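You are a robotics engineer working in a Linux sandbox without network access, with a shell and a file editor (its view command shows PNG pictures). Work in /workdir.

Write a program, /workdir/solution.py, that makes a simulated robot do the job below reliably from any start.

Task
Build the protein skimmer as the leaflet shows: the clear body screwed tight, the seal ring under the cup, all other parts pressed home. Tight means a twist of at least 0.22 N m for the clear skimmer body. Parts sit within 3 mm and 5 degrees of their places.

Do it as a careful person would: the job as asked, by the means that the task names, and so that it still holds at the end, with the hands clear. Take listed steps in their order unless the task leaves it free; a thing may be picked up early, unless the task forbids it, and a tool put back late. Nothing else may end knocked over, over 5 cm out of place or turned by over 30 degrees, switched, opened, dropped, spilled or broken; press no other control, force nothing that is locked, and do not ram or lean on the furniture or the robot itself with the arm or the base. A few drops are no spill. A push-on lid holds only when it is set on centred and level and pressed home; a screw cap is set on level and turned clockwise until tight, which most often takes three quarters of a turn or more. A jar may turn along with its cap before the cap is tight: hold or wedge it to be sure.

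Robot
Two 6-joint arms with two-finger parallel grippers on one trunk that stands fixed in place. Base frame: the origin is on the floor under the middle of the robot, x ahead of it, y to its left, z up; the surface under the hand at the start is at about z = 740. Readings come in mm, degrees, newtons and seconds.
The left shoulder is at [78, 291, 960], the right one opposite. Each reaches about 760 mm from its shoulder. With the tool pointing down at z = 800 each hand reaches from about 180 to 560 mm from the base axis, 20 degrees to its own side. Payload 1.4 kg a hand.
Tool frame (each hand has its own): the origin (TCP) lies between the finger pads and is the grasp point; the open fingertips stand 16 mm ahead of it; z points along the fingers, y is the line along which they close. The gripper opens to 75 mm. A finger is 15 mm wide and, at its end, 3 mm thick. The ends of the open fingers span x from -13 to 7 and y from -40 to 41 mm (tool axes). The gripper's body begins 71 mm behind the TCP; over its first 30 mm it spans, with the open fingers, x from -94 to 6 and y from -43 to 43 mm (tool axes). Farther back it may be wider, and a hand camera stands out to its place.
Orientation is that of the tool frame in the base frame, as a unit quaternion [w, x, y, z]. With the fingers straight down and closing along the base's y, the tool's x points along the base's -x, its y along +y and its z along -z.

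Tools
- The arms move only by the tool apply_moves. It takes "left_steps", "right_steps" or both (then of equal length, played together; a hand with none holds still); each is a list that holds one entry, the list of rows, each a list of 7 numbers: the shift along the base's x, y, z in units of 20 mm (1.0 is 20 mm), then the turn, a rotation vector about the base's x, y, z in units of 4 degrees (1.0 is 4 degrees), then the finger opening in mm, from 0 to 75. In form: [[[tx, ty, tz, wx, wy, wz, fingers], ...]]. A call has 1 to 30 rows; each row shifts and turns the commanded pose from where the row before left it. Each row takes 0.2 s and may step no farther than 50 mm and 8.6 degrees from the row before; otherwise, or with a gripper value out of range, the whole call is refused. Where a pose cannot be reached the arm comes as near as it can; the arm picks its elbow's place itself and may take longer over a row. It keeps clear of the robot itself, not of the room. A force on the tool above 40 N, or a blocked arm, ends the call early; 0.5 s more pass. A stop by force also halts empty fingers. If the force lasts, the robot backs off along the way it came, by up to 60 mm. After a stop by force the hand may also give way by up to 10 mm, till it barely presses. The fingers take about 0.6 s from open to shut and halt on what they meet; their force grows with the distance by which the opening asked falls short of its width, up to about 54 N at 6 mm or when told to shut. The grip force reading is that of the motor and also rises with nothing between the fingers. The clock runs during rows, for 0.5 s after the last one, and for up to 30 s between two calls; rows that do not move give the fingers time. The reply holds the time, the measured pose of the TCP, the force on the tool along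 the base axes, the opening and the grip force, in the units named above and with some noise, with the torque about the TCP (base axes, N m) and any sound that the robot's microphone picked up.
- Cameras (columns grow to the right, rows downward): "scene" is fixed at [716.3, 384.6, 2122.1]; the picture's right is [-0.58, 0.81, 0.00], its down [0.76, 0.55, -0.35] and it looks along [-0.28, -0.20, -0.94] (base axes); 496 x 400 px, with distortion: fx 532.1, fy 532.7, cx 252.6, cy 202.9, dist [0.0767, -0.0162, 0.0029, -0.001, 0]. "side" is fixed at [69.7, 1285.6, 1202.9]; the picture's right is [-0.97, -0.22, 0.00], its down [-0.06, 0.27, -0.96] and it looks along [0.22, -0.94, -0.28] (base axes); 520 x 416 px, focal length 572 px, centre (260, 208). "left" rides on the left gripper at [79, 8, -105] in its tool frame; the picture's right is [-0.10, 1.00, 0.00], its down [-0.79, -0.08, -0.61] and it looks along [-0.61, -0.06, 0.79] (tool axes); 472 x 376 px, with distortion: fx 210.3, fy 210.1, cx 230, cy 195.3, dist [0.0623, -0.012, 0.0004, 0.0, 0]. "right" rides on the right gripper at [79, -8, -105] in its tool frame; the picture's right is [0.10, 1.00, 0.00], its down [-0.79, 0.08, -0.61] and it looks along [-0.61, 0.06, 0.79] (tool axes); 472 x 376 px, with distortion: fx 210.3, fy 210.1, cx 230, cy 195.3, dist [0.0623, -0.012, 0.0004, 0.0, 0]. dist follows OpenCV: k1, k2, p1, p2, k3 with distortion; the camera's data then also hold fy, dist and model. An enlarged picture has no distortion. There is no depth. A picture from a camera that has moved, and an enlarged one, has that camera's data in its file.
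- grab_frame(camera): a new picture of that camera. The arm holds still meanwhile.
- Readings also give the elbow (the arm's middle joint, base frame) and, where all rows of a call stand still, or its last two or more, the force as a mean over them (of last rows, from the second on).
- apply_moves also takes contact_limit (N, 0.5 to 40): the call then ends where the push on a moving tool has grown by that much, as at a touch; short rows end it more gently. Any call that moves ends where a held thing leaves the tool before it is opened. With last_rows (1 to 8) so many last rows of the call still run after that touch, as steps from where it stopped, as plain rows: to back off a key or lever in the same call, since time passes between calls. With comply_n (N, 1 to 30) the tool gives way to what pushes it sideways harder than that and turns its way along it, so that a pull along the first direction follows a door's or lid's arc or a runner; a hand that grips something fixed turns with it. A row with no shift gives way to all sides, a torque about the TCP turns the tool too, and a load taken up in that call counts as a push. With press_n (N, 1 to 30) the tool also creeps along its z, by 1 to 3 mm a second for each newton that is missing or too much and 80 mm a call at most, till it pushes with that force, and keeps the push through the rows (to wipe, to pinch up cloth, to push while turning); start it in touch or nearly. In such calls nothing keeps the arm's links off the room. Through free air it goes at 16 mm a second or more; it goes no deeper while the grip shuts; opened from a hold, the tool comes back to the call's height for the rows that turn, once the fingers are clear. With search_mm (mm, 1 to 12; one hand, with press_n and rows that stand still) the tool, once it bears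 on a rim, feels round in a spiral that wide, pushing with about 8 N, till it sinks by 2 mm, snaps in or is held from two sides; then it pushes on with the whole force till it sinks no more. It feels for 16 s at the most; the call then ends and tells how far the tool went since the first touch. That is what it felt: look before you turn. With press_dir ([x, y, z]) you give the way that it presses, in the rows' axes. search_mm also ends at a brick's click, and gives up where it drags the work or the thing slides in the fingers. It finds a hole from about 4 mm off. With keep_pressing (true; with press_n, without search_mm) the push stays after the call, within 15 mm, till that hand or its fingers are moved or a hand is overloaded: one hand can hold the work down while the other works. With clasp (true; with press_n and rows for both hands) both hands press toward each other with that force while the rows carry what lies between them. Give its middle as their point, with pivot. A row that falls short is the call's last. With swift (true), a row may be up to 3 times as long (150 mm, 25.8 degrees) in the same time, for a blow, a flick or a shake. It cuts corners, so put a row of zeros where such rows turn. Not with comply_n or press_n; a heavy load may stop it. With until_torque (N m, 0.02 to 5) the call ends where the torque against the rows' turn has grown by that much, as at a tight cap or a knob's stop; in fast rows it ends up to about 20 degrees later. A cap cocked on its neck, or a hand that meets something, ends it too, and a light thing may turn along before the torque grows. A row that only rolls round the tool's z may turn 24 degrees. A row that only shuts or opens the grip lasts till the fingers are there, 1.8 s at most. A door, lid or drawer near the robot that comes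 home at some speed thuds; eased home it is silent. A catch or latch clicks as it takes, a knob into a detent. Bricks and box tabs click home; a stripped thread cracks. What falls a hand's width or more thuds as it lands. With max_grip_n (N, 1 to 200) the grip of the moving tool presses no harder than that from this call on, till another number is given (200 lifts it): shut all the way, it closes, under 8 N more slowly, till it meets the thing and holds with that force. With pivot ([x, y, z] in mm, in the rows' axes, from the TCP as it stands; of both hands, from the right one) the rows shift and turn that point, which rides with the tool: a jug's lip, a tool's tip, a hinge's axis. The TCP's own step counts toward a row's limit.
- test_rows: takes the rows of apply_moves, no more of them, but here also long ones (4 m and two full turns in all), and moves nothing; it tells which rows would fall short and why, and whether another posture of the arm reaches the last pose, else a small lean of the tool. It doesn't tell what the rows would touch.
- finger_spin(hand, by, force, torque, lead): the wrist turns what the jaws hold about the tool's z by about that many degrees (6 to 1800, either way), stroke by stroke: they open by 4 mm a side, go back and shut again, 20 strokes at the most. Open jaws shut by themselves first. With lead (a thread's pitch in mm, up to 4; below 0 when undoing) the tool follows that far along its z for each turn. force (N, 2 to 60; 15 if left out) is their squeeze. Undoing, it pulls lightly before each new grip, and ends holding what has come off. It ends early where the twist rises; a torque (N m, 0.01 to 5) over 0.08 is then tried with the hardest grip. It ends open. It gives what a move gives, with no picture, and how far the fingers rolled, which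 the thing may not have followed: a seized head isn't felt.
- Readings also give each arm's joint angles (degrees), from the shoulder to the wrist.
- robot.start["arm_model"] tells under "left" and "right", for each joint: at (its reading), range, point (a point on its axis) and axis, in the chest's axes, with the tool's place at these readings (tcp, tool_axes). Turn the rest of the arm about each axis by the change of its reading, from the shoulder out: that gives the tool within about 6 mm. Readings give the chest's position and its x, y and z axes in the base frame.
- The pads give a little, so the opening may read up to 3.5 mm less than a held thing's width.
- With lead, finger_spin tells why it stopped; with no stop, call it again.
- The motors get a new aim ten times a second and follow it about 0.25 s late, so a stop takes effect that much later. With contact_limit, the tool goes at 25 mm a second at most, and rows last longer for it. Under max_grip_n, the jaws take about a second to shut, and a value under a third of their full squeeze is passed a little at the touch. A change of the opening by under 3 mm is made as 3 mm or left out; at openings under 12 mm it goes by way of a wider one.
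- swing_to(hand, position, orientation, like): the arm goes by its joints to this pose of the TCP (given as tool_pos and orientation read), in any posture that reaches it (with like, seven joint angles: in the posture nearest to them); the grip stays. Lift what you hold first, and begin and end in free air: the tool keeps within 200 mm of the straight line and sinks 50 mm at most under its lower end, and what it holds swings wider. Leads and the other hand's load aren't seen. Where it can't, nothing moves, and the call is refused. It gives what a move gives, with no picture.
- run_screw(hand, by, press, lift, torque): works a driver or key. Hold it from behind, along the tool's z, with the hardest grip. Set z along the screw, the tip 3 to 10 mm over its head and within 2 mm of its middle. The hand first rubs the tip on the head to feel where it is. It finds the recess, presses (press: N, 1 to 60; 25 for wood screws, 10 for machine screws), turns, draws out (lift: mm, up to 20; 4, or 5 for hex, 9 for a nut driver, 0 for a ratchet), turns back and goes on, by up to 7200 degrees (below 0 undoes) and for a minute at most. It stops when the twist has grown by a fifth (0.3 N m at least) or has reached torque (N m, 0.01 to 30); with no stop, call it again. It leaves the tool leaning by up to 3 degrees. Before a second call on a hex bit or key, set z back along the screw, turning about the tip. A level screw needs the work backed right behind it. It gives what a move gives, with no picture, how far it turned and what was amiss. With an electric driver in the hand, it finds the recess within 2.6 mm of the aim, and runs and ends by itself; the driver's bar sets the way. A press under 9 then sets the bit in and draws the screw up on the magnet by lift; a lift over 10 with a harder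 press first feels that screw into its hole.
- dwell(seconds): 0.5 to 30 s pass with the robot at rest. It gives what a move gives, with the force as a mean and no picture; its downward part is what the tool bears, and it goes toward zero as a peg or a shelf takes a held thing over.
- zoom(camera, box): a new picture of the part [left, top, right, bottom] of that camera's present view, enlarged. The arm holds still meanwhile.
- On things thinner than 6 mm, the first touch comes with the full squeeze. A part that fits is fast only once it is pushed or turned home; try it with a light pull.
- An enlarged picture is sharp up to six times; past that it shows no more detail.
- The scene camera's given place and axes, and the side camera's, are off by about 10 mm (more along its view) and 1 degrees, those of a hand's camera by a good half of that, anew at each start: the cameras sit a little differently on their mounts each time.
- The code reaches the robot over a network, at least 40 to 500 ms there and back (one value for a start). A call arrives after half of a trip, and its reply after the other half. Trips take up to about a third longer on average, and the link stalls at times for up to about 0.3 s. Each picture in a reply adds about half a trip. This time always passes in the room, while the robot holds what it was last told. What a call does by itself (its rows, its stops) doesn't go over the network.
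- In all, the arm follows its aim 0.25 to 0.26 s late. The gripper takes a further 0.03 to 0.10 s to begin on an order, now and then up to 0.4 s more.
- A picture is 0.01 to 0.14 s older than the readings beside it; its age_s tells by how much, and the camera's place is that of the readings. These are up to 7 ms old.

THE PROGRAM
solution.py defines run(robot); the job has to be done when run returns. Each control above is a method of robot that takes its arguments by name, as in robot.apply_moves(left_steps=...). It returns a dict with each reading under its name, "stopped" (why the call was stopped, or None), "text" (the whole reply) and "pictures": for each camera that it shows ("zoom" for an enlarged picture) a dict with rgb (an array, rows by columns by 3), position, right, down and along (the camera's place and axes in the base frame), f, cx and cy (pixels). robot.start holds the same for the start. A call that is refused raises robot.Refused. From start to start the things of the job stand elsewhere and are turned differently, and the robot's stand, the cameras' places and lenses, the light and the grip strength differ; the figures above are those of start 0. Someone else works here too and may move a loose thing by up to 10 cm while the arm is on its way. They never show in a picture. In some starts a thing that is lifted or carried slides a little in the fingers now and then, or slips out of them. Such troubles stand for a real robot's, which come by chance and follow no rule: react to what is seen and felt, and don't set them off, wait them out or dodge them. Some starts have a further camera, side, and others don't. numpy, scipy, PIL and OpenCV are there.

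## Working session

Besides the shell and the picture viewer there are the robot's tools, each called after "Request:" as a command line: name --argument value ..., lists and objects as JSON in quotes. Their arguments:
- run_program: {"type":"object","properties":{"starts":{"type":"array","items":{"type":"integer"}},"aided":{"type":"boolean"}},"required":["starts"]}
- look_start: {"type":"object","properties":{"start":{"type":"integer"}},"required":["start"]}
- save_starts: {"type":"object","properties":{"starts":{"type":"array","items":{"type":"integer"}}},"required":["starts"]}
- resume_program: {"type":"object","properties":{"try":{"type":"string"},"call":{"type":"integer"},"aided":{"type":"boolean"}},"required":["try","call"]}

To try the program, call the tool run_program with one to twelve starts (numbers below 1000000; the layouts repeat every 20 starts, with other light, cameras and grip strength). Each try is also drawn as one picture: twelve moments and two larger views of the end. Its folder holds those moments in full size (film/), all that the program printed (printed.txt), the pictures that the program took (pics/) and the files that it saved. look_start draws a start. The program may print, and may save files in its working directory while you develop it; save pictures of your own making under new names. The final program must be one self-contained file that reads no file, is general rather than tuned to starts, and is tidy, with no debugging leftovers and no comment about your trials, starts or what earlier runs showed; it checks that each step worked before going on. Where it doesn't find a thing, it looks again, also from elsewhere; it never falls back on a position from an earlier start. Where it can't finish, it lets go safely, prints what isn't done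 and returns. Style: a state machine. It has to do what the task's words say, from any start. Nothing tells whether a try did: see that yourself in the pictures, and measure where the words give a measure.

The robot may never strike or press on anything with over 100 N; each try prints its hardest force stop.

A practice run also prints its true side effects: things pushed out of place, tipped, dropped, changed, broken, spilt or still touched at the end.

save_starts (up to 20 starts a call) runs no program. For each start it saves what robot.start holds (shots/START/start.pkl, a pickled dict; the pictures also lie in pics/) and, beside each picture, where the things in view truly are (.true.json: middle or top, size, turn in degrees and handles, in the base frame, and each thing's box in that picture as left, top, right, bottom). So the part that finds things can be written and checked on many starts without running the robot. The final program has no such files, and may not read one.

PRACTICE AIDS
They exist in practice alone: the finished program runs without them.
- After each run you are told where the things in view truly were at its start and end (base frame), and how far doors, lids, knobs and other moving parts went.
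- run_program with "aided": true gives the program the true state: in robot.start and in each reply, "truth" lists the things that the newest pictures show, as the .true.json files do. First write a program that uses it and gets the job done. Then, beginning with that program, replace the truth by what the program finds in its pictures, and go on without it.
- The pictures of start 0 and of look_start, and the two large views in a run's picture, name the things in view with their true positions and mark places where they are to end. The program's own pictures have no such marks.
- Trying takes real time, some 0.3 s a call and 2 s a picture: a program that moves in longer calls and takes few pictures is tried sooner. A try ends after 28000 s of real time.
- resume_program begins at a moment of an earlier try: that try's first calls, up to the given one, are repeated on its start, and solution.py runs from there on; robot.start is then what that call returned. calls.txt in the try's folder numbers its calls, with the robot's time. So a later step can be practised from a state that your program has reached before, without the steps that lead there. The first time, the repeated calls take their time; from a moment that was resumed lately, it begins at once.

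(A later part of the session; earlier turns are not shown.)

```bash
cd /workdir && cat src/d_vision.py src/e_search.py
```

```text
# ------------------------------------------------------------------ pictures and edge fitting

# Colours as multiples of the table's red, green and blue.
COLOURS = np.array([(1, 1, 1), (1, 1, 1), (2.35, 1.7, 1.25), (2.1, 0.36, 0.26), (0.45, 0.33, 0.25),
                    (0.85, 0.68, 0.56), (2.2, 1.3, 0.65), (0.35, 0.62, 1.05), (1.2, 1.12, 1.03),
                    (1.28, 1.17, 1.1), (0.5, 0.37, 0.28)])
FAINT = (UNKNOWN, BLUE_TOP, CLEAR, MILKY)
DARK = 0.1  # what is darker drowns in grain
COLOUR_SPREAD = 0.15 + 0.02 * np.eye(3)  # of a step in colour: shade upsets its lightness far more than its hue
LIGHTNESS = unit(vec(1, 0.6, 0.3))


def shaded(colour, up):
    """The look of faces whose normals point upward by so much."""
    depth = np.where(np.isin(colour, FAINT), 0.1, 0.32)
    return COLOURS[colour] * (1 - depth * (1 - np.maximum(up, -0.4)))[:, None]


def table_colour(rgb):
    """The usual colour of the bluish pixels."""
    pixels = cv2.blur(rgb, (5, 5))[::4, ::4].reshape(-1, 3).astype(float) + 1
    blueness = pixels[:, 2] / pixels[:, 0]
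    usable = (pixels[:, 2] > 35) & (pixels[:, 2] < 1.7 * pixels[:, 1])
    chosen = usable & (blueness > 0.85 * np.percentile(blueness[usable], 90)) if usable.any() else ~usable
    return np.median(pixels[chosen], 0)


class View:
    """A picture as from a pinhole camera at pose T, in multiples of the table's colour."""

    def __init__(self, picture, table=None):
        rgb = np.ascontiguousarray(picture["rgb"])
        self.f, self.centre = picture["f"], vec(picture["cx"], picture["cy"])
        if picture.get("dist") is not None:
            K = np.array([[self.f, 0, self.centre[0]], [0, self.f, self.centre[1]], [0, 0, 1]])
            lens = K.copy()
            lens[1, 1] = picture.get("fy", self.f)
            maps = cv2.initUndistortRectifyMap(lens, np.asarray(picture["dist"], float), None, K,
                                               rgb.shape[1::-1], cv2.CV_32FC1)
            rgb = cv2.remap(rgb, *maps, cv2.INTER_LINEAR, borderMode=cv2.BORDER_REPLICATE)
        u, _, v = np.linalg.svd(np.column_stack([picture["right"], picture["down"], picture["along"]]))
        self.T = pose(picture["position"], u @ v)
        self.rgb = rgb
        self.size = vec(*rgb.shape[1::-1])
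        self.table = table_colour(rgb) if table is None else table
        self.image = (rgb / self.table).astype(np.float32)
        self.blurred = {}

    @property
    def origin(self):
        return self.T[:3, 3]

    def project(self, points):
        p = at(inv(self.T), points)
        return self.centre + self.f * p[..., :2] / np.maximum(p[..., 2:], 1.0)

    def rays(self, pixels):
        p = (np.asarray(pixels, float) - self.centre) / self.f
        return unit(np.concatenate([p, np.ones_like(p[..., :1])], -1)) @ self.T[:3, :3].T

    def on_level(self, pixels, z):
        rays = self.rays(pixels)
        return self.origin + rays * (z - self.origin[2]) / np.minimum(rays[..., 2:], -1e-3)

    def shows(self, pixels, margin=2):
        return ((pixels >= margin) & (pixels <= self.size - 1 - margin)).all(-1)

    def sample(self, pixels, blur):
        if blur not in self.blurred:
            self.blurred[blur] = cv2.GaussianBlur(self.image, (0, 0), blur)
        return cv2.remap(self.blurred[blur], pixels.astype(np.float32), None, cv2.INTER_LINEAR,
                         borderMode=cv2.BORDER_REPLICATE)


class Outline:
    """The edges of one thing that a view should show, and the change of colour across each."""

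    def __init__(self, view, thing, world, spacing=5.0, side=1.5):
        self.view, self.thing = view, thing
        eye = view.origin
        spacing *= norm(thing.origin - eye) / view.f
        parts = [(at(T, p), t @ T[:3, :3].T, np.full(len(p), solid.colour))
                 for solid in thing.shape if solid.fitted for T in [thing.T @ solid.place]
                 for p, t in solid.edges(at(inv(T), eye), spacing)]
        points, tangents, colours = (np.concatenate(c) for c in zip(*parts))
        pixels = view.project(points)
        along = view.project(points + tangents * 0.1) - pixels
        distance = np.linalg.norm(points - eye, axis=1)
        keep = view.shows(pixels) & (np.linalg.norm(along, axis=1) * distance > 0.025 * view.f)
        keep[keep] = cast(world, eye, view.rays(pixels[keep]))[0] > distance[keep] - 0.6
        points, pixels, colours = points[keep], pixels[keep], colours[keep]
        normals = unit(along[keep])[:, ::-1] * vec(-1, 1)
        (_, c0, up0), (_, c1, up1) = (cast(world, eye, view.rays(pixels + s * normals)) for s in (-side, side))
        a, b = shaded(c0, up0), shaded(c1, up1)
        change = (b - a) / ((a + b) / 2 + DARK)
        unknown = (c0 == UNKNOWN) | (c1 == UNKNOWN) | (c0 == CLEAR) | (c1 == CLEAR)
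        faint = np.isin(c0, FAINT) & np.isin(c1, FAINT)
        probe = np.where(faint[:, None], np.sign(change[:, :1]) * LIGHTNESS, change @ np.linalg.inv(COLOUR_SPREAD))
        contrast = (probe * change).sum(1) / np.maximum(norm(change), 1.0)
        clear = colours == CLEAR
        keep = ((c0 == colours) | (c1 == colours)) & (faint | ~clear) & (norm(change) > 0.12)
        keep &= ((c0 != FINGER) & (c1 != FINGER)) | (colours == FINGER)
        self.local, self.normals = at(inv(thing.T), points[keep]), normals[keep]
        self.probe = probe[keep] / contrast[keep, None]
        pale = ((c0 == WHITE) | (c1 == WHITE)) & (c0 != BLUE_TOP) & (c1 != BLUE_TOP)
        self.leniency = np.select([unknown | (c0 == c1), pale], [0.8, 0.4], 0.0)[keep]
        self.trust = np.select([clear, c0 == c1, unknown], [0.3, 0.4, 0.7], 1.0)[keep]

    def __len__(self):
        return len(self.local)

    def points(self):
        return at(self.thing.T, self.local)

    def pixels(self):
        return self.view.project(self.points())

    def steps(self, pixels, blur, evenly=False):
        """How much of the expected step in colour shows at these pixels (one row for each edge point), and
        how much of any step. Steps count against the colour on the spot, or `evenly` against a row's mean."""
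        across = self.normals[:, None] * blur
        a, b = self.view.sample(pixels - across, blur), self.view.sample(pixels + across, blur)
        level = (a + b) / 2 + DARK
        step = (b - a) / (0.55 * (level.mean(1, keepdims=True) if evenly else level))
        return (step * self.probe[:, None]).sum(2), norm(step) / 0.45

    def scores(self, shifts, blur):
        """How well the outline suits the picture when moved by each of these shifts (0 to 1)."""
        if len(self) < 8:
            return np.zeros(len(shifts))
        expected, any_step = self.steps(self.pixels()[:, None] + shifts, blur)
        steps = np.maximum(expected / 0.8, np.minimum(any_step, 1) * (self.leniency[:, None] ** 2))
        return self.trust @ np.minimum(steps, 1) / self.trust.sum()

    def search(self, reach):
        """Finds up to three edges in the picture across from each edge point."""
        pixels = self.pixels()
        offsets = np.arange(-reach - 1, reach + 1.5)
        line = pixels[:, None] + offsets[:, None] * self.normals[:, None]
        along = self.normals[:, None, ::-1] * vec(1.5, -1.5)
        expected, any_step = np.mean([self.steps(line + k * along, 0.9, True) for k in (-1, 0, 1)], 0)
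        steps = np.maximum(expected, any_step * self.leniency[:, None])
        before, middle, after = steps[:, :-2], steps[:, 1:-1], steps[:, 2:]
        strength = np.maximum(np.minimum(expected, 1), np.minimum(any_step, 1) * self.leniency[:, None])[:, 1:-1]
        peaks = np.where((middle > before) & (middle >= after) & (strength > 0.15), strength, 0)
        where = offsets[1:-1] + 0.5 * (before - after) / np.minimum(before - 2 * middle + after, -1e-6)
        best = np.argsort(-peaks * np.exp(-0.5 * (offsets[1:-1] / reach) ** 2), 1)[:, :3]
        self.strength = np.take_along_axis(peaks, best, 1)
        self.found = np.take_along_axis(where, best, 1) + (pixels * self.normals).sum(1)[:, None]

    def misfit(self, slack):
        """Each point's distance from its likeliest edge, and the weight that this deserves."""
        misses = self.found - (self.pixels() * self.normals).sum(1)[:, None]
        weights = self.strength / (1 + (misses / slack) ** 2) ** 2
        best = weights.argmax(1)[:, None]
        return np.take_along_axis(misses, best, 1)[:, 0], np.take_along_axis(weights, best, 1)[:, 0] * self.trust

    def slopes(self, pivot):
        """Change of each point's place along its normal, in pixels, for a twist of the thing about a pivot."""
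        points = self.points()
        p = at(inv(self.view.T), points)
        depth = np.c_[self.normals, -(self.normals * p[:, :2]).sum(1) / p[:, 2]]
        shift = (depth * self.view.f / p[:, 2:]) @ self.view.T[:3, :3].T
        return np.c_[shift, cross(points - pivot, shift)]

    def support(self):
        """The share of the outline that has an edge right on it."""
        if len(self) < 8:
            return 0.0
        misses = self.found - (self.pixels() * self.normals).sum(1)[:, None]
        slack = max(1.3, 0.4 * self.view.f / norm(self.points().mean(0) - self.view.origin))
        met = (np.minimum(self.strength / 0.45, 1) * (np.abs(misses) < slack)).max(1)
        return float(np.average(met, weights=self.trust ** 2))


def spreads(shift, turn, axes=np.eye(3)):
    """The six twists, as columns, that stand for one standard deviation along and about some axes."""
    return np.kron(np.eye(2), axes) * np.r_[np.broadcast_to(shift, 3), np.broadcast_to(turn, 3)]


class Fit:
    """Moves a thing till its outline lies on a picture's edges; `basis` holds the twists that come cheap."""

    def __init__(self, view, thing, others, basis, pivot, start=np.zeros(6), reaches=(8, 4, 3)):
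        ghost = Thing(thing.shape, twisted(thing.T, basis @ start, pivot))
        used, H = start.copy(), np.eye(6)
        for reach in reaches:
            outline = Outline(view, ghost, [ghost] + others)
            if len(outline) < 8:
                break
            outline.search(reach)
            for slack in np.geomspace(reach * 0.7, max(0.9, reach * 0.2), 5):
                misses, weights = outline.misfit(slack)
                J = outline.slopes(pivot + basis[:3] @ used) @ basis
                weights = weights / (1.5 * max(1.0, slack / 2)) ** 2
                H = np.eye(6) + J.T @ (J * weights[:, None])
                used += np.linalg.solve(H, J.T @ (misses * weights) - used)
                ghost.T = twisted(thing.T, basis @ used, pivot)
        self.T, self.twist, self.surprise = ghost.T, basis @ used, float(used @ used)
        self.covariance = basis @ np.linalg.solve(H, basis.T)
        self.support, self.count = outline.support(), len(outline)


def best_shifts(view, things, others, reach, count=1):
    """The shifts in pixels, up to `reach`, that lay the things' outlines best on the picture."""
    stride = max(1, math.ceil(reach / 14))
    blur = max(0.9, 0.7 * stride)
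    grid = np.arange(-math.ceil(reach / stride), math.ceil(reach / stride) + 1) * float(stride)
    shifts = np.stack(np.meshgrid(grid, grid), -1).reshape(-1, 2)
    outlines = [Outline(view, thing, things + others, spacing=8, side=max(1.5, blur)) for thing in things]
    scores = sum(o.scores(shifts, blur) * len(o) for o in outlines)
    scores = (scores * (1 - 0.15 * (shifts ** 2).sum(1) / reach ** 2)).reshape(len(grid), -1).astype(np.float32)
    peaks = np.where(scores >= cv2.dilate(scores, np.ones((5, 5))), scores, -1).ravel()
    order = np.argsort(-peaks)[:count]
    return shifts[order[peaks[order] >= min(0.6 * peaks.max(), peaks.max())]]
# ------------------------------------------------------------------ searching a picture for things

KEY_COLOUR = {"base": BLACK, "holder": WOOD, "leaflet": WHITE, "plate": RED, "body": WHITE, "ring": BLACK,
              "cup": RED, "lid": RED, "pipe": GREY, "knob": RED, "tube": BLUE, "muffler": WHITE}


def stitched(whole, tiles):
    """One large picture from a camera's whole picture and enlarged parts of it."""
    view = View(whole)
    scale = float(np.median([tile["f"] for tile in tiles])) / view.f
    centre = (view.centre + 0.5) * scale - 0.5
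    coarse = cv2.resize(view.rgb, None, fx=scale, fy=scale, interpolation=cv2.INTER_CUBIC).astype(np.float32)
    fine = coarse.copy()
    for tile in tiles:
        s = view.f * scale / tile["f"]
        M = np.c_[s * np.eye(2), centre - s * vec(tile["cx"], tile["cy"])]
        patch = cv2.warpAffine(tile["rgb"].astype(np.float32), M, coarse.shape[1::-1], borderValue=(-1e6,) * 3)
        inside = patch[..., 0] >= 0
        fine[inside] = patch[inside] * coarse[inside].mean(0) / patch[inside].mean(0)
    return {**whole, "rgb": fine.clip(0, 255).astype(np.uint8), "f": view.f * scale, "dist": None,
            "cx": centre[0], "cy": centre[1]}


def ramp(x, low, high):
    return np.clip((x - low) / (high - low), 0, 1)


def likeness(image):
    """For each colour, how much each pixel looks like it (0 to 1)."""
    r, light, b = np.moveaxis(np.log(image + 0.02), -1, 0)
    u, v = r - light, b - light
    warm, red = (u - v) / 2, ramp(np.minimum(u, u + v), 0.07, 0.17)
    blue = ramp(v, 0.1, 0.18) * ramp(-light, 0.1, 0.25)
    maps = np.zeros((FINGER + 1,) + light.shape, np.float32)
    maps[BLUE_TOP] = ramp(-np.abs(warm), -0.12, -0.07) * ramp(light, -0.6, -0.4) * ramp(-light, -0.45, -0.3)
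    maps[WHITE] = ramp(warm, 0.07, 0.13) * ramp(-warm, -0.5, -0.33) * ramp(light, -0.25, 0.1)
    maps[WOOD] = ramp(warm, 0.22, 0.3) * ramp(light, -0.5, -0.1)
    maps[BLACK] = ramp(-light, 0.25, 0.45) * ramp(warm, 0.04, 0.1)
    maps[GREY] = ramp(-light, 0.3, 0.5) * ramp(-warm, -0.25, -0.15) * (1 - blue)
    maps *= 1 - red
    maps[RED], maps[BLUE] = red, blue
    return maps


class Search:
    """Finds things on the table in a view by their colours, and makes sure by their edges."""

    def __init__(self, view):
        self.view = view
        image = cv2.GaussianBlur(view.image, (0, 0), 0.7)
        bare = likeness(image)[BLUE_TOP][..., None] + 1e-3
        wide = (int(view.f / 14) | 1,) * 2
        usual = cv2.blur(cv2.blur((image - 1) * bare, wide), wide)
        usual = 1 + usual / (cv2.blur(cv2.blur(bare, wide), wide)[..., None] + 0.02)
        self.maps = likeness(image / usual)
        bare = cv2.morphologyEx((self.maps[BLUE_TOP] > 0.6).astype(np.uint8), cv2.MORPH_OPEN, np.ones((7, 7)))
        contours = cv2.findContours(bare, cv2.RETR_EXTERNAL, cv2.CHAIN_APPROX_SIMPLE)[0]
        self.top = cv2.convexHull(max(contours, key=cv2.contourArea))[:, 0] if contours else np.zeros((3, 2), np.int32)

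    def near_edge(self):
        """The x at which the table begins."""
        grid = np.stack(np.meshgrid(np.arange(100.0, 500, 4), np.arange(-400.0, 400, 10), [TABLE]), -1)[:, :, 0]
        bare = cv2.remap(self.maps[BLUE_TOP], self.view.project(grid).astype(np.float32), None, cv2.INTER_LINEAR)
        return grid[0, np.cumsum(bare.mean(0) - 0.5).argmin(), 0] + 4

    def patch(self, thing, world, n=28):
        """Pixels on and around a thing, and the colour that each should have."""
        view = self.view
        corners = view.project(at(thing.T, thing.corners()))
        low, high = corners.min(0), corners.max(0)
        pitch = max(1.0, math.sqrt(np.prod(high - low)) / n)
        grid = np.stack(np.meshgrid(*(np.arange(a - 3 * pitch, b + 3 * pitch, pitch) for a, b in zip(low, high))), -1)
        rays = view.rays(grid.reshape(-1, 2))
        far, colour, _ = cast([thing], view.origin, rays, (CLEAR, MILKY))
        own = (colour > BLUE_TOP).reshape(grid.shape[:2]).astype(np.uint8)
        keep = cv2.dilate(own, np.ones((5, 5))).ravel() > 0
        if world:
            distance, other, _ = cast(world, view.origin, rays)
            keep &= (other <= BLUE_TOP) | (distance > far)
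        return grid.reshape(-1, 2)[keep], np.maximum(colour[keep], BLUE_TOP)

    def match(self, pixels, colour, shifts):
        """How well the colours of a patch suit the picture when it is moved by each of these shifts."""
        where = np.rint(pixels + shifts[:, None]).astype(int)
        shown = self.view.shows(where, 0)
        where[~shown] = 0
        values = np.where(shown, self.maps[colour, where[..., 1], where[..., 0]], 0.5)
        kinds = [colour == c for c in np.unique(colour)]
        weights = np.sqrt([kind.sum() for kind in kinds])
        return np.exp(sum(w * np.log(values[:, kind].mean(1) + 0.05) for w, kind in zip(weights, kinds))
                      / max(weights.sum(), 1e-9))

    def seeds(self, name, world):
        """Pixels of a thing's key colour that nothing known accounts for, in groups that lie close together."""
        view = self.view
        stride = max(2, round(view.f / 1200 * (12 if name == "leaflet" else 2.5)))
        area = cv2.dilate(cv2.fillConvexPoly(np.zeros(self.maps.shape[1:], np.uint8), self.top, 1), np.ones((15, 15)))
        pixels = np.argwhere((self.maps[KEY_COLOUR[name]] * area)[::stride, ::stride] > 0.5)[:, ::-1] * stride
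        if len(pixels) and world:
            pixels = pixels[cast(world, view.origin, view.rays(pixels))[1] <= BLUE_TOP]
        cells = np.unique(pixels // (0.09 * view.f), axis=0, return_inverse=True)[1].ravel()
        return [pixels[cells == k] for k in np.unique(cells) if (cells == k).sum() > 2]

    def guesses(self, name, slant, groups, count):
        """The few poses that suit the colours best, for one way to rest."""
        view, found = self.view, []
        yaws = np.arange(-130, -49, 8) if name == "leaflet" else np.arange(0, 360, 6 if name == "body" else 15)
        for seeds in groups:
            spot = view.on_level(seeds.mean(0), TABLE + 20)[:2]
            for yaw in (0,) if name in ROUND and slant % 180 == 0 else yaws:
                thing = Thing(SHAPES[name], resting(name, slant, yaw * DEG, spot))
                pixels, colour = self.patch(thing, [], 32 if name == "body" else 18)
                keyed = pixels[colour == KEY_COLOUR[name]]
                if len(keyed):
                    key = keyed[np.exp(-norm(keyed[:, None] - keyed) / 4).sum(1).argmax()]
                    scores = self.match(pixels, colour, seeds - key)
                    found.append((scores.max(), self.slid(name, thing.T, seeds[scores.argmax()] - key)))
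        distinct = []
        for score, T in sorted(found, key=lambda guess: -guess[0]):
            if score > 0.25 and all(gap(T, other)[0] > 12 or gap(T, other)[1] > 14 * DEG for other in distinct):
                distinct.append(T)
                if len(distinct) == count:
                    break
        return distinct

    def slid(self, name, T, shift):
        """A pose slid along the table so far that the thing's picture moves by so many pixels."""
        start = at(T, middle(name))
        return shifted(T, self.view.on_level(self.view.project(start) + shift, start[2]) - start)

    def rate(self, name, T, world):
        """Settles a guess on the picture's edges; gives its score (0 to 1) and the pose."""
        thing = Thing(SHAPES[name], T)
        if name == "cup":
            reach = 24 * self.view.f / norm(thing.origin - self.view.origin)
            thing.T = self.slid(name, T, best_shifts(self.view, [thing], world, reach)[0])
        turn = 0 if name in ROUND and abs(T[2, 2]) > 0.99 else 10 * DEG
        fit = Fit(self.view, thing, world, spreads((10, 10, 1.5), (0.5 * DEG, 0.5 * DEG, turn)),
                  at(thing.T, middle(name)), reaches=(20, 10, 4) if name == "leaflet" else (8, 4, 3))
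        thing.T = fit.T
        score = fit.support * float(self.match(*self.patch(thing, world), np.zeros((1, 2)))[0])
        if name in ("plate", "lid") and (self.holes(thing.T) > 0.03) != (name == "plate"):
            score *= 0.5
        return score, thing.T

    def holes(self, T):
        """How clearly a disc shows the bubble plate's ring of sixteen holes."""
        angles = np.arange(96) * math.pi / 48
        red = self.view.sample(self.view.project(at(T, heading(angles) * 22.5 + EZ * 4))[None], 0.7)[0, :, 0]
        return abs(np.fft.rfft(red)[16]) / red.sum()

    def find(self, name, world):
        """Scores and poses of a thing, best first. The usual way to rest has the benefit of the doubt."""
        groups, found = self.seeds(name, world), []
        for slant in RESTS[name]:
            usual = slant == RESTS[name][0]
            for T in self.guesses(name, slant, groups, 6 if usual else 3):
                score, T = self.rate(name, T, world)
                found.append((score * (1.0 if usual else 0.75), T))
        return sorted(found, key=lambda rated: -rated[0])
```

```bash
cd /workdir && cat src/f_belief.py src/g_arm.py
```

```text
# ------------------------------------------------------------------ what is believed about poses


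class Belief:
    """A Kalman filter over small corrections to everything that is not known exactly."""

    def __init__(self):
        self.P = np.zeros((0, 0))
        self.members = []

    def enlist(self, member, count):
        self.P = np.pad(self.P, (0, count))
        self.members.append(member)
        return slice(len(self.P) - count, len(self.P))

    def learn(self, H, S, mean, covariance):
        """Takes in that H times the corrections, expected to vary by S, has this mean and covariance."""
        K = np.linalg.solve(S, H @ self.P).T
        self.P -= K @ (S - covariance) @ K.T
        self.P = (self.P + self.P.T) / 2
        for member in self.members:
            member.correct(K[member.slots] @ mean)

    def measure(self, H, values, noise):
        self.learn(H, H @ self.P @ H.T + np.diag(np.square(noise)), values, 0.0)

    def restate(self, slots, rows):
        """Replaces some corrections by linear combinations of all."""
        A = np.eye(len(self.P))
        A[slots] = rows
        self.P = A @ self.P @ A.T


class Frame:
    """A pose that is known only roughly. It rides on its parent, if it has one."""

    def __init__(self, belief, T, parent=None):
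        self.belief = belief
        self.slots = belief.enlist(self, 6)
        self.put(T, parent)

    @property
    def T(self):
        return self.parent.T @ self.local if self.parent else self.local

    def put(self, T, parent=None):
        """Sets the pose anew, as exact in the parent's frame."""
        self.parent, self.local = parent, inv(parent.T) @ T if parent else T
        self.belief.P[self.slots] = self.belief.P[:, self.slots] = 0

    def correct(self, step):
        self.local = self.local @ pose(step[:3], rot(step[3:]))

    def own_slope(self, pivot):
        T = self.T
        return moved_pivot(T[:3, 3], pivot) @ np.kron(np.eye(2), T[:3, :3])

    def slope(self, pivot):
        """The twist of this frame about a pivot for each of the filter's corrections."""
        J = self.parent.slope(pivot) if self.parent else np.zeros((6, len(self.belief.P)))
        J[:, self.slots] += self.own_slope(pivot)
        return J

    def loosen(self, shift, turn, axes=np.eye(3), pivot=None):
        """Allows for an unseen move."""
        B = np.linalg.solve(self.own_slope(self.T[:3, 3] if pivot is None else pivot), spreads(shift, turn, axes))
        self.belief.P[self.slots, self.slots] += B @ B.T

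    def hand_over(self, parent):
        """From now on it rides on another parent, or on none."""
        T = self.T
        J = self.slope(T[:3, 3]) - (parent.slope(T[:3, 3]) if parent else 0)
        self.belief.restate(self.slots, np.linalg.solve(self.own_slope(T[:3, 3]), J))
        self.parent, self.local = parent, inv(parent.T) @ T if parent else T

    def doubt(self, other, pivot):
        """The slope and the covariance of this frame's twist against another frame."""
        H = self.slope(pivot) - (other.slope(pivot) if other else 0)
        return H, H @ self.belief.P @ H.T

    def pin(self, T, pivot, shift, turn, axes=np.eye(3), other=None):
        """Takes in that this frame is at T, within these spreads along and about some axes."""
        A = np.kron(np.eye(2), axes.T)
        self.belief.measure(A @ self.doubt(other, pivot)[0], A @ twist_between(self.T, T, pivot),
                            np.diag(spreads(shift, turn)))


class Part(Frame, Thing):
    """A thing of the job, or one that stands in the way."""

    def __init__(self, belief, name):
        Frame.__init__(self, belief, np.eye(4))
        self.name, self.shape = name, SHAPES.get(name)
        self.found = False

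    @property
    def known(self):
        return self.found and (not isinstance(self.parent, Part) or self.parent.known)

    def forget(self):
        self.put(self.T)
        self.found = False

    @property
    def middle(self):
        return at(self.T, middle(self.name))

    @property
    def slant(self):
        return angle_between(self.axis, EZ) / DEG

    def rest_pose(self):
        """The pose in which it would come to rest on the table from where it is."""
        slant = min(RESTS[self.name], key=lambda s: abs(s - self.slant))
        model = resting(self.name, slant, azimuth(self.axis), self.middle[:2])
        T = turned(self.T, turn_onto(self.axis, model[:3, 2]), self.middle)
        return shifted(T, at(model, middle(self.name)) - self.middle)

    def stand(self, T, shift, turn):
        """It has been found resting on the table at about T."""
        self.put(T)
        self.put(self.rest_pose())
        self.found = True
        self.jostle(shift, turn)

    def jostle(self, shift, turn):
        """Allows for an unseen move along the table."""
        spins = self.name not in ROUND or abs(self.axis[2]) < 0.99
        self.loosen((shift, shift, 0.1), (0.1 * DEG, 0.1 * DEG, turn if spins else 0.1 * DEG), pivot=self.middle)


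class Linkage:
    """Where an arm truly is at given joint readings. Its errors: the joints' zeros, the place and tilt of
    its root, the sag of four joints under the hand's weight, and a rest that wanders as the arm moves."""
    ZEROS, SHIFT, TILT, SAG, WANDER = slice(0, 6), slice(6, 9), slice(9, 12), slice(12, 16), slice(16, 22)
    WANDER_SPREAD = np.r_[[2.0] * 3, [0.4 * DEG] * 3]
    HAND_MIDDLE = vec(-40, 0, -100)

    def __init__(self, belief, side, q):
        self.belief, self.side = belief, side
        self.slots = belief.enlist(self, 22)
        self.errors = np.zeros(22)
        self.errors[self.SAG] = vec(2, 2, 9, 12) * DEG
        usual = joints(side, tool_pose(SHOULDER[side] + vec(340, 0, -80), 0.0, 0.0))
        self.usual_levers = 0.0
        self.usual_levers = self.levers(usual)
        B = np.diag(np.r_[vec(1.5, 2.5, 2.5, 5, 4, 4) * DEG, [7] * 3, [DEG] * 3, vec(4, 4, 5, 6) * DEG,
                          self.WANDER_SPREAD])
        B[self.SHIFT, self.ZEROS] = -jacobian(side, usual)[:3] @ B[self.ZEROS, self.ZEROS]
        belief.P[self.slots, self.slots] = B @ B.T
        self.q, self.T = q, self.chain(q)[0]

    def levers(self, q):
        T, points, axes = chain(self.side, q)
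        arms = at(T, self.HAND_MIDDLE)[..., None, :] - points[..., 1:5, :]
        return cross(axes[..., 1:5, :], arms)[..., 2] / -1000 - self.usual_levers

    def joint_errors(self, q):
        errors = self.errors[self.ZEROS] + 0 * q
        errors[..., 1:5] += self.errors[self.SAG] * self.levers(q)
        return errors

    def root(self):
        return twisted(np.eye(4), self.errors[6:12], SHOULDER[self.side])

    def chain(self, q):
        """The tool's true pose, a point on each joint's axis, and these axes."""
        T, points, axes = chain(self.side, q + self.joint_errors(q))
        root, wander = self.root(), self.errors[self.WANDER]
        T = root @ T
        return pose(T[..., :3, 3] + wander[:3], rot(wander[3:]) @ T[..., :3, :3]), at(root, points), axes @ root[:3, :3].T

    def solve(self, T):
        """The joint readings at which the tool truly is at T."""
        wander = self.errors[self.WANDER]
        true = joints(self.side, inv(self.root()) @ pose(T[..., :3, 3] - wander[:3], rot(-wander[3:]) @ T[..., :3, :3]))
        q = true - self.errors[self.ZEROS]
        for _ in range(2):
            q = true - self.joint_errors(q)
        return q

    def advance(self, q):
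        """Takes in new joint readings."""
        before, self.q, self.T = self.T, q, self.chain(q)[0]
        distance, angle = gap(before, self.T)
        kept = math.exp(-distance / 400 - angle / (70 * DEG))
        wander = np.arange(len(self.belief.P))[self.slots][self.WANDER]
        self.belief.P[wander] *= kept
        self.belief.P[:, wander] *= kept
        self.belief.P[wander, wander] += (1 - kept ** 2) * self.WANDER_SPREAD ** 2
        self.errors[self.WANDER] *= kept
        self.T = self.chain(q)[0]

    def correct(self, step):
        self.errors += step
        self.T = self.chain(self.q)[0]

    def slope(self, pivot):
        T, points, axes = self.chain(self.q)
        by_joint = np.vstack([cross(axes, pivot - points).T, axes.T])
        J = np.zeros((6, len(self.belief.P)))
        J[:, self.slots] = np.hstack([by_joint, moved_pivot(SHOULDER[self.side], pivot),
                                      by_joint[:, 1:5] * self.levers(self.q), moved_pivot(T[:3, 3], pivot)])
        return J
# ------------------------------------------------------------------ moving an arm


class Trouble(Exception):
    """A step did not go as it should."""


def reported_pose(reply, side):
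    return pose(reply[side + "_tool_pos"], Rotation.from_quat(np.roll(reply[side + "_orientation"], -1)).as_matrix())


class Friction:
    """Learns how far each joint stays behind its command: a bias, and a band on either side of it."""
    SCATTER = vec(0.07, 0.12, 0.15, 0.13, 0.1, 0.12) * DEG

    def __init__(self):
        self.values = np.c_[np.zeros(6), vec(0.2, 0.5, 0.45, 0.35, 0.3, 0.3) * DEG]
        self.P = np.tile(np.diag([0.6, 0.2]) ** 2, (6, 1, 1)) * DEG ** 2

    def lag(self, sense):
        return self.values[:, 0] + sense * self.values[:, 1]

    def forget(self, change):
        """Bias and band change with the posture."""
        self.P += np.diag([0.3, 0.1]) ** 2 * DEG ** 2 * min(1.0, np.abs(change).max())

    def learn(self, sense, lag):
        H = np.c_[np.ones(6), sense]
        self.P[:, 0, 0] += (0.4 * self.SCATTER) ** 2
        PH = np.einsum("jab,jb->ja", self.P, H)
        K = PH / ((PH * H).sum(1) + self.SCATTER ** 2)[:, None]
        self.values += K * (lag - self.lag(sense))[:, None]
        self.values[:, 1] = np.maximum(self.values[:, 1], 0.1 * DEG)
        self.P -= K[:, :, None] * PH[:, None]


class Arm:
    """One arm. It is steered joint by joint, so that friction and softness can be allowed for."""
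    STIFFNESS = vec(80, 80, 80, 16, 10, 10) * 1000  # N mm for a radian

    def __init__(self, robot, belief, side):
        self.robot, self.side = robot, side
        self.sign = 1 if side == "left" else -1
        self.command = reported_pose(robot.start, side)
        self.command_known = False
        self.linkage = Linkage(belief, side, joints(side, self.command))
        self.fingers = Part(belief, "fingers")
        self.fingers.put(self.T, self.linkage)
        self.friction, self.sense = Friction(), np.zeros(6)
        self.opening, self.held, self.held_width = 75.0, None, 0.0
        self.heard = ""
        self.read(robot.start)

    @property
    def T(self):
        return self.linkage.T

    @property
    def q(self):
        return self.linkage.q

    def read(self, reply):
        q = joints(self.side, reported_pose(reply, self.side))
        self.friction.forget(q - self.q)
        self.linkage.advance(q)
        self.width = reply[self.side + "_width"]
        self.force = np.array(reply.get(self.side + "_mean force", reply[self.side + "_ft_force"]))
        self.torque = np.array(reply[self.side + "_ft_torque"])
        self.fingers.shape = finger_shape(self.width)

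    def balls(self, q, opening=None, laden=True):
        """Spheres that fill the arm, and what it holds, at some joint readings: centres and radii."""
        T, points, axes = self.linkage.chain(q)
        hand = hand_balls(round(self.width if opening is None else opening))
        if self.held and laden:
            load = skin(self.held.name)
            hand = np.vstack([hand, np.c_[at(self.held.local, load[:, :3]), load[:, 3]]])
        shoulder, elbow, knuckle, wrist = (points[..., k, :] for k in (1, 2, 3, 4))
        motor = wrist + 0.2 * (knuckle - wrist)
        links = [(shoulder + s * (elbow - shoulder), 50) for s in (0.4, 0.7, 1.0)]
        links += [(elbow + s * (knuckle - elbow), 58 - 18 * s) for s in (0.2, 0.4, 0.6, 0.8, 1.0)]
        links += [(wrist, 38), (motor + 50 * axes[..., 4, :], 35), (motor + 78 * axes[..., 4, :], 35)]
        centres = np.concatenate([at(T, hand[:, :3]), np.stack([centre for centre, _ in links], -2)], -2)
        return centres, np.r_[hand[:, 3], [radius for _, radius in links]]

    def bulk(self, q=None):
        """The arm as a thing in the way."""
        return Thing([Balls(*self.balls(self.q if q is None else q))], np.eye(4))

    def send(self, commands, stride=45.0, **options):
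        """Plays commanded joint angles as rows, each at most `stride` long. Tells whether all of them ran."""
        poses, last = [], joints(self.side, self.command)
        for q in np.clip(commands, JOINT_LOW + 0.4 * DEG, JOINT_HIGH - 0.4 * DEG):
            for n in itertools.count(1):
                steps = forward(self.side, np.linspace(last, q, n + 1))
                distance, angle = gap(steps[:-1], steps[1:])
                if distance.max() < stride and angle.max() < min(8.0, 2 + stride / 5) * DEG:
                    break
            poses += list(steps[1:])
            last = q
        for first in range(0, len(poses), 30):
            rows = []
            for T in poses[first:first + 30]:
                twist = twist_between(self.command, T, self.command[:3, 3])
                rows.append([*(twist[:3] / 20).tolist(), *(twist[3:] / (4 * DEG)).tolist(), self.opening])
                self.command = T
            if not self.follow_up(self.robot.apply_moves(**{self.side + "_steps": [rows]}, **options), options):
                return False
        return True

    def follow_up(self, reply, options):
        """Takes in the reply to a move, and raises Trouble where it ended in a way that was not asked for."""
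        self.read(reply)
        self.heard += reply.get("heard", "")
        short = "out of reach" in reply["text"]
        if reply["stopped"] or short or "press_n" in options:
            self.command, self.command_known = forward(self.side, self.q + self.friction.lag(0)), False
        slack = self.held and self.width < self.held_width - 0.4 * min(self.held_width, 12)
        if slack or self.held and "left the tool" in (reply["stopped"] or ""):
            self.lose()
        if short or reply["stopped"] and not options.keys() & {"contact_limit", "until_torque", "search_mm"}:
            raise Trouble(f"the {self.side} arm was stopped: {reply['stopped'] or 'out of reach'}")
        return not reply["stopped"]

    def lose(self):
        part, self.held = self.held, None
        part.forget()
        raise Trouble(f"the {part.name} has slipped out of the fingers")

    def pin_command(self):
        """Makes the commanded pose known again, by commanding it outright."""
        if not self.command_known:
            quaternion = np.roll(Rotation.from_matrix(self.command[:3, :3]).as_quat(), 1)
            self.follow_up(self.robot.swing_to(
                hand=self.side, position=self.command[:3, 3].tolist(), orientation=quaternion.tolist()), {})
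            self.command_known = True

    def travel(self, route):
        """Goes through free air by way of some joint readings, with a short halt at each."""
        self.send([q + self.friction.lag(0) for q in route for _ in range(2)][:-1], 32.0 if self.held else 45.0)
        self.sense = np.zeros(6)
        self.pin_command()

    def grip(self, opening, **options):
        self.opening = float(opening)
        self.send([joints(self.side, self.command)] * 2, **options)

    def yield_to(self, q, force, point):
        """How far the commands must lie beyond the joints for the tool to press on a point with a force."""
        _, points, axes = self.linkage.chain(q)
        return cross(axes, point - points) @ force / self.STIFFNESS

    def trace(self, poses, force=np.zeros(3), point=np.zeros(3), stride=45.0, **options):
        """Takes the tool through true poses, one a row, pressing on a point with a force."""
        commands, last = [], self.q
        for q, force in zip(self.linkage.solve(np.array(poses)), np.broadcast_to(force, (len(poses), 3))):
            moves = np.abs(q - last) > 0.12 * DEG
            self.sense, last = np.where(moves, np.sign(q - last), self.sense), np.where(moves, q, last)
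            commands.append(q + self.friction.lag(self.sense) + self.yield_to(q, force, point))
        return self.send(commands, stride, **options)

    def glide(self, goal, step=8.0, **options):
        """Takes the tool straight to a true pose."""
        distance, angle = gap(self.T, goal)
        n = max(1, math.ceil(distance / step), math.ceil(angle / (step / 3 * DEG)))
        return self.trace([blend(self.T, goal, k / n) for k in range(1, n + 1)], **options)

    def miss(self, goal, point, onward):
        """How far the tool is off a pose at a point: across a direction, with its turn added, and along it."""
        twist = twist_between(self.T, goal, point)
        return vec(norm(cross(twist[:3], onward)) + 0.4 * norm(twist[3:]) / DEG, abs(twist[:3] @ onward))

    def settle(self, goal, point, onward, tolerance, tries=3):
        """Eases the tool into a pose, with each joint at the edge of its friction, ready to go onward."""
        q = self.linkage.solve(goal)
        run_up = q - self.linkage.solve(shifted(goal, -4 * onward))
        self.sense = np.where(run_up < 0, -1.0, 1.0)
        run_up = self.sense * np.maximum(np.abs(run_up), 0.3 * DEG)
        for _ in range(tries):
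            back, ahead = q - run_up + self.friction.lag(-self.sense), q + self.friction.lag(self.sense)
            self.send([back + s * (ahead - back) for s in (0, 0, 0.3, 0.55, 0.72, 0.85, 0.94, 1)])
            self.friction.learn(self.sense, ahead - self.q)
            if (self.miss(goal, point, onward) < tolerance).all():
                break
```

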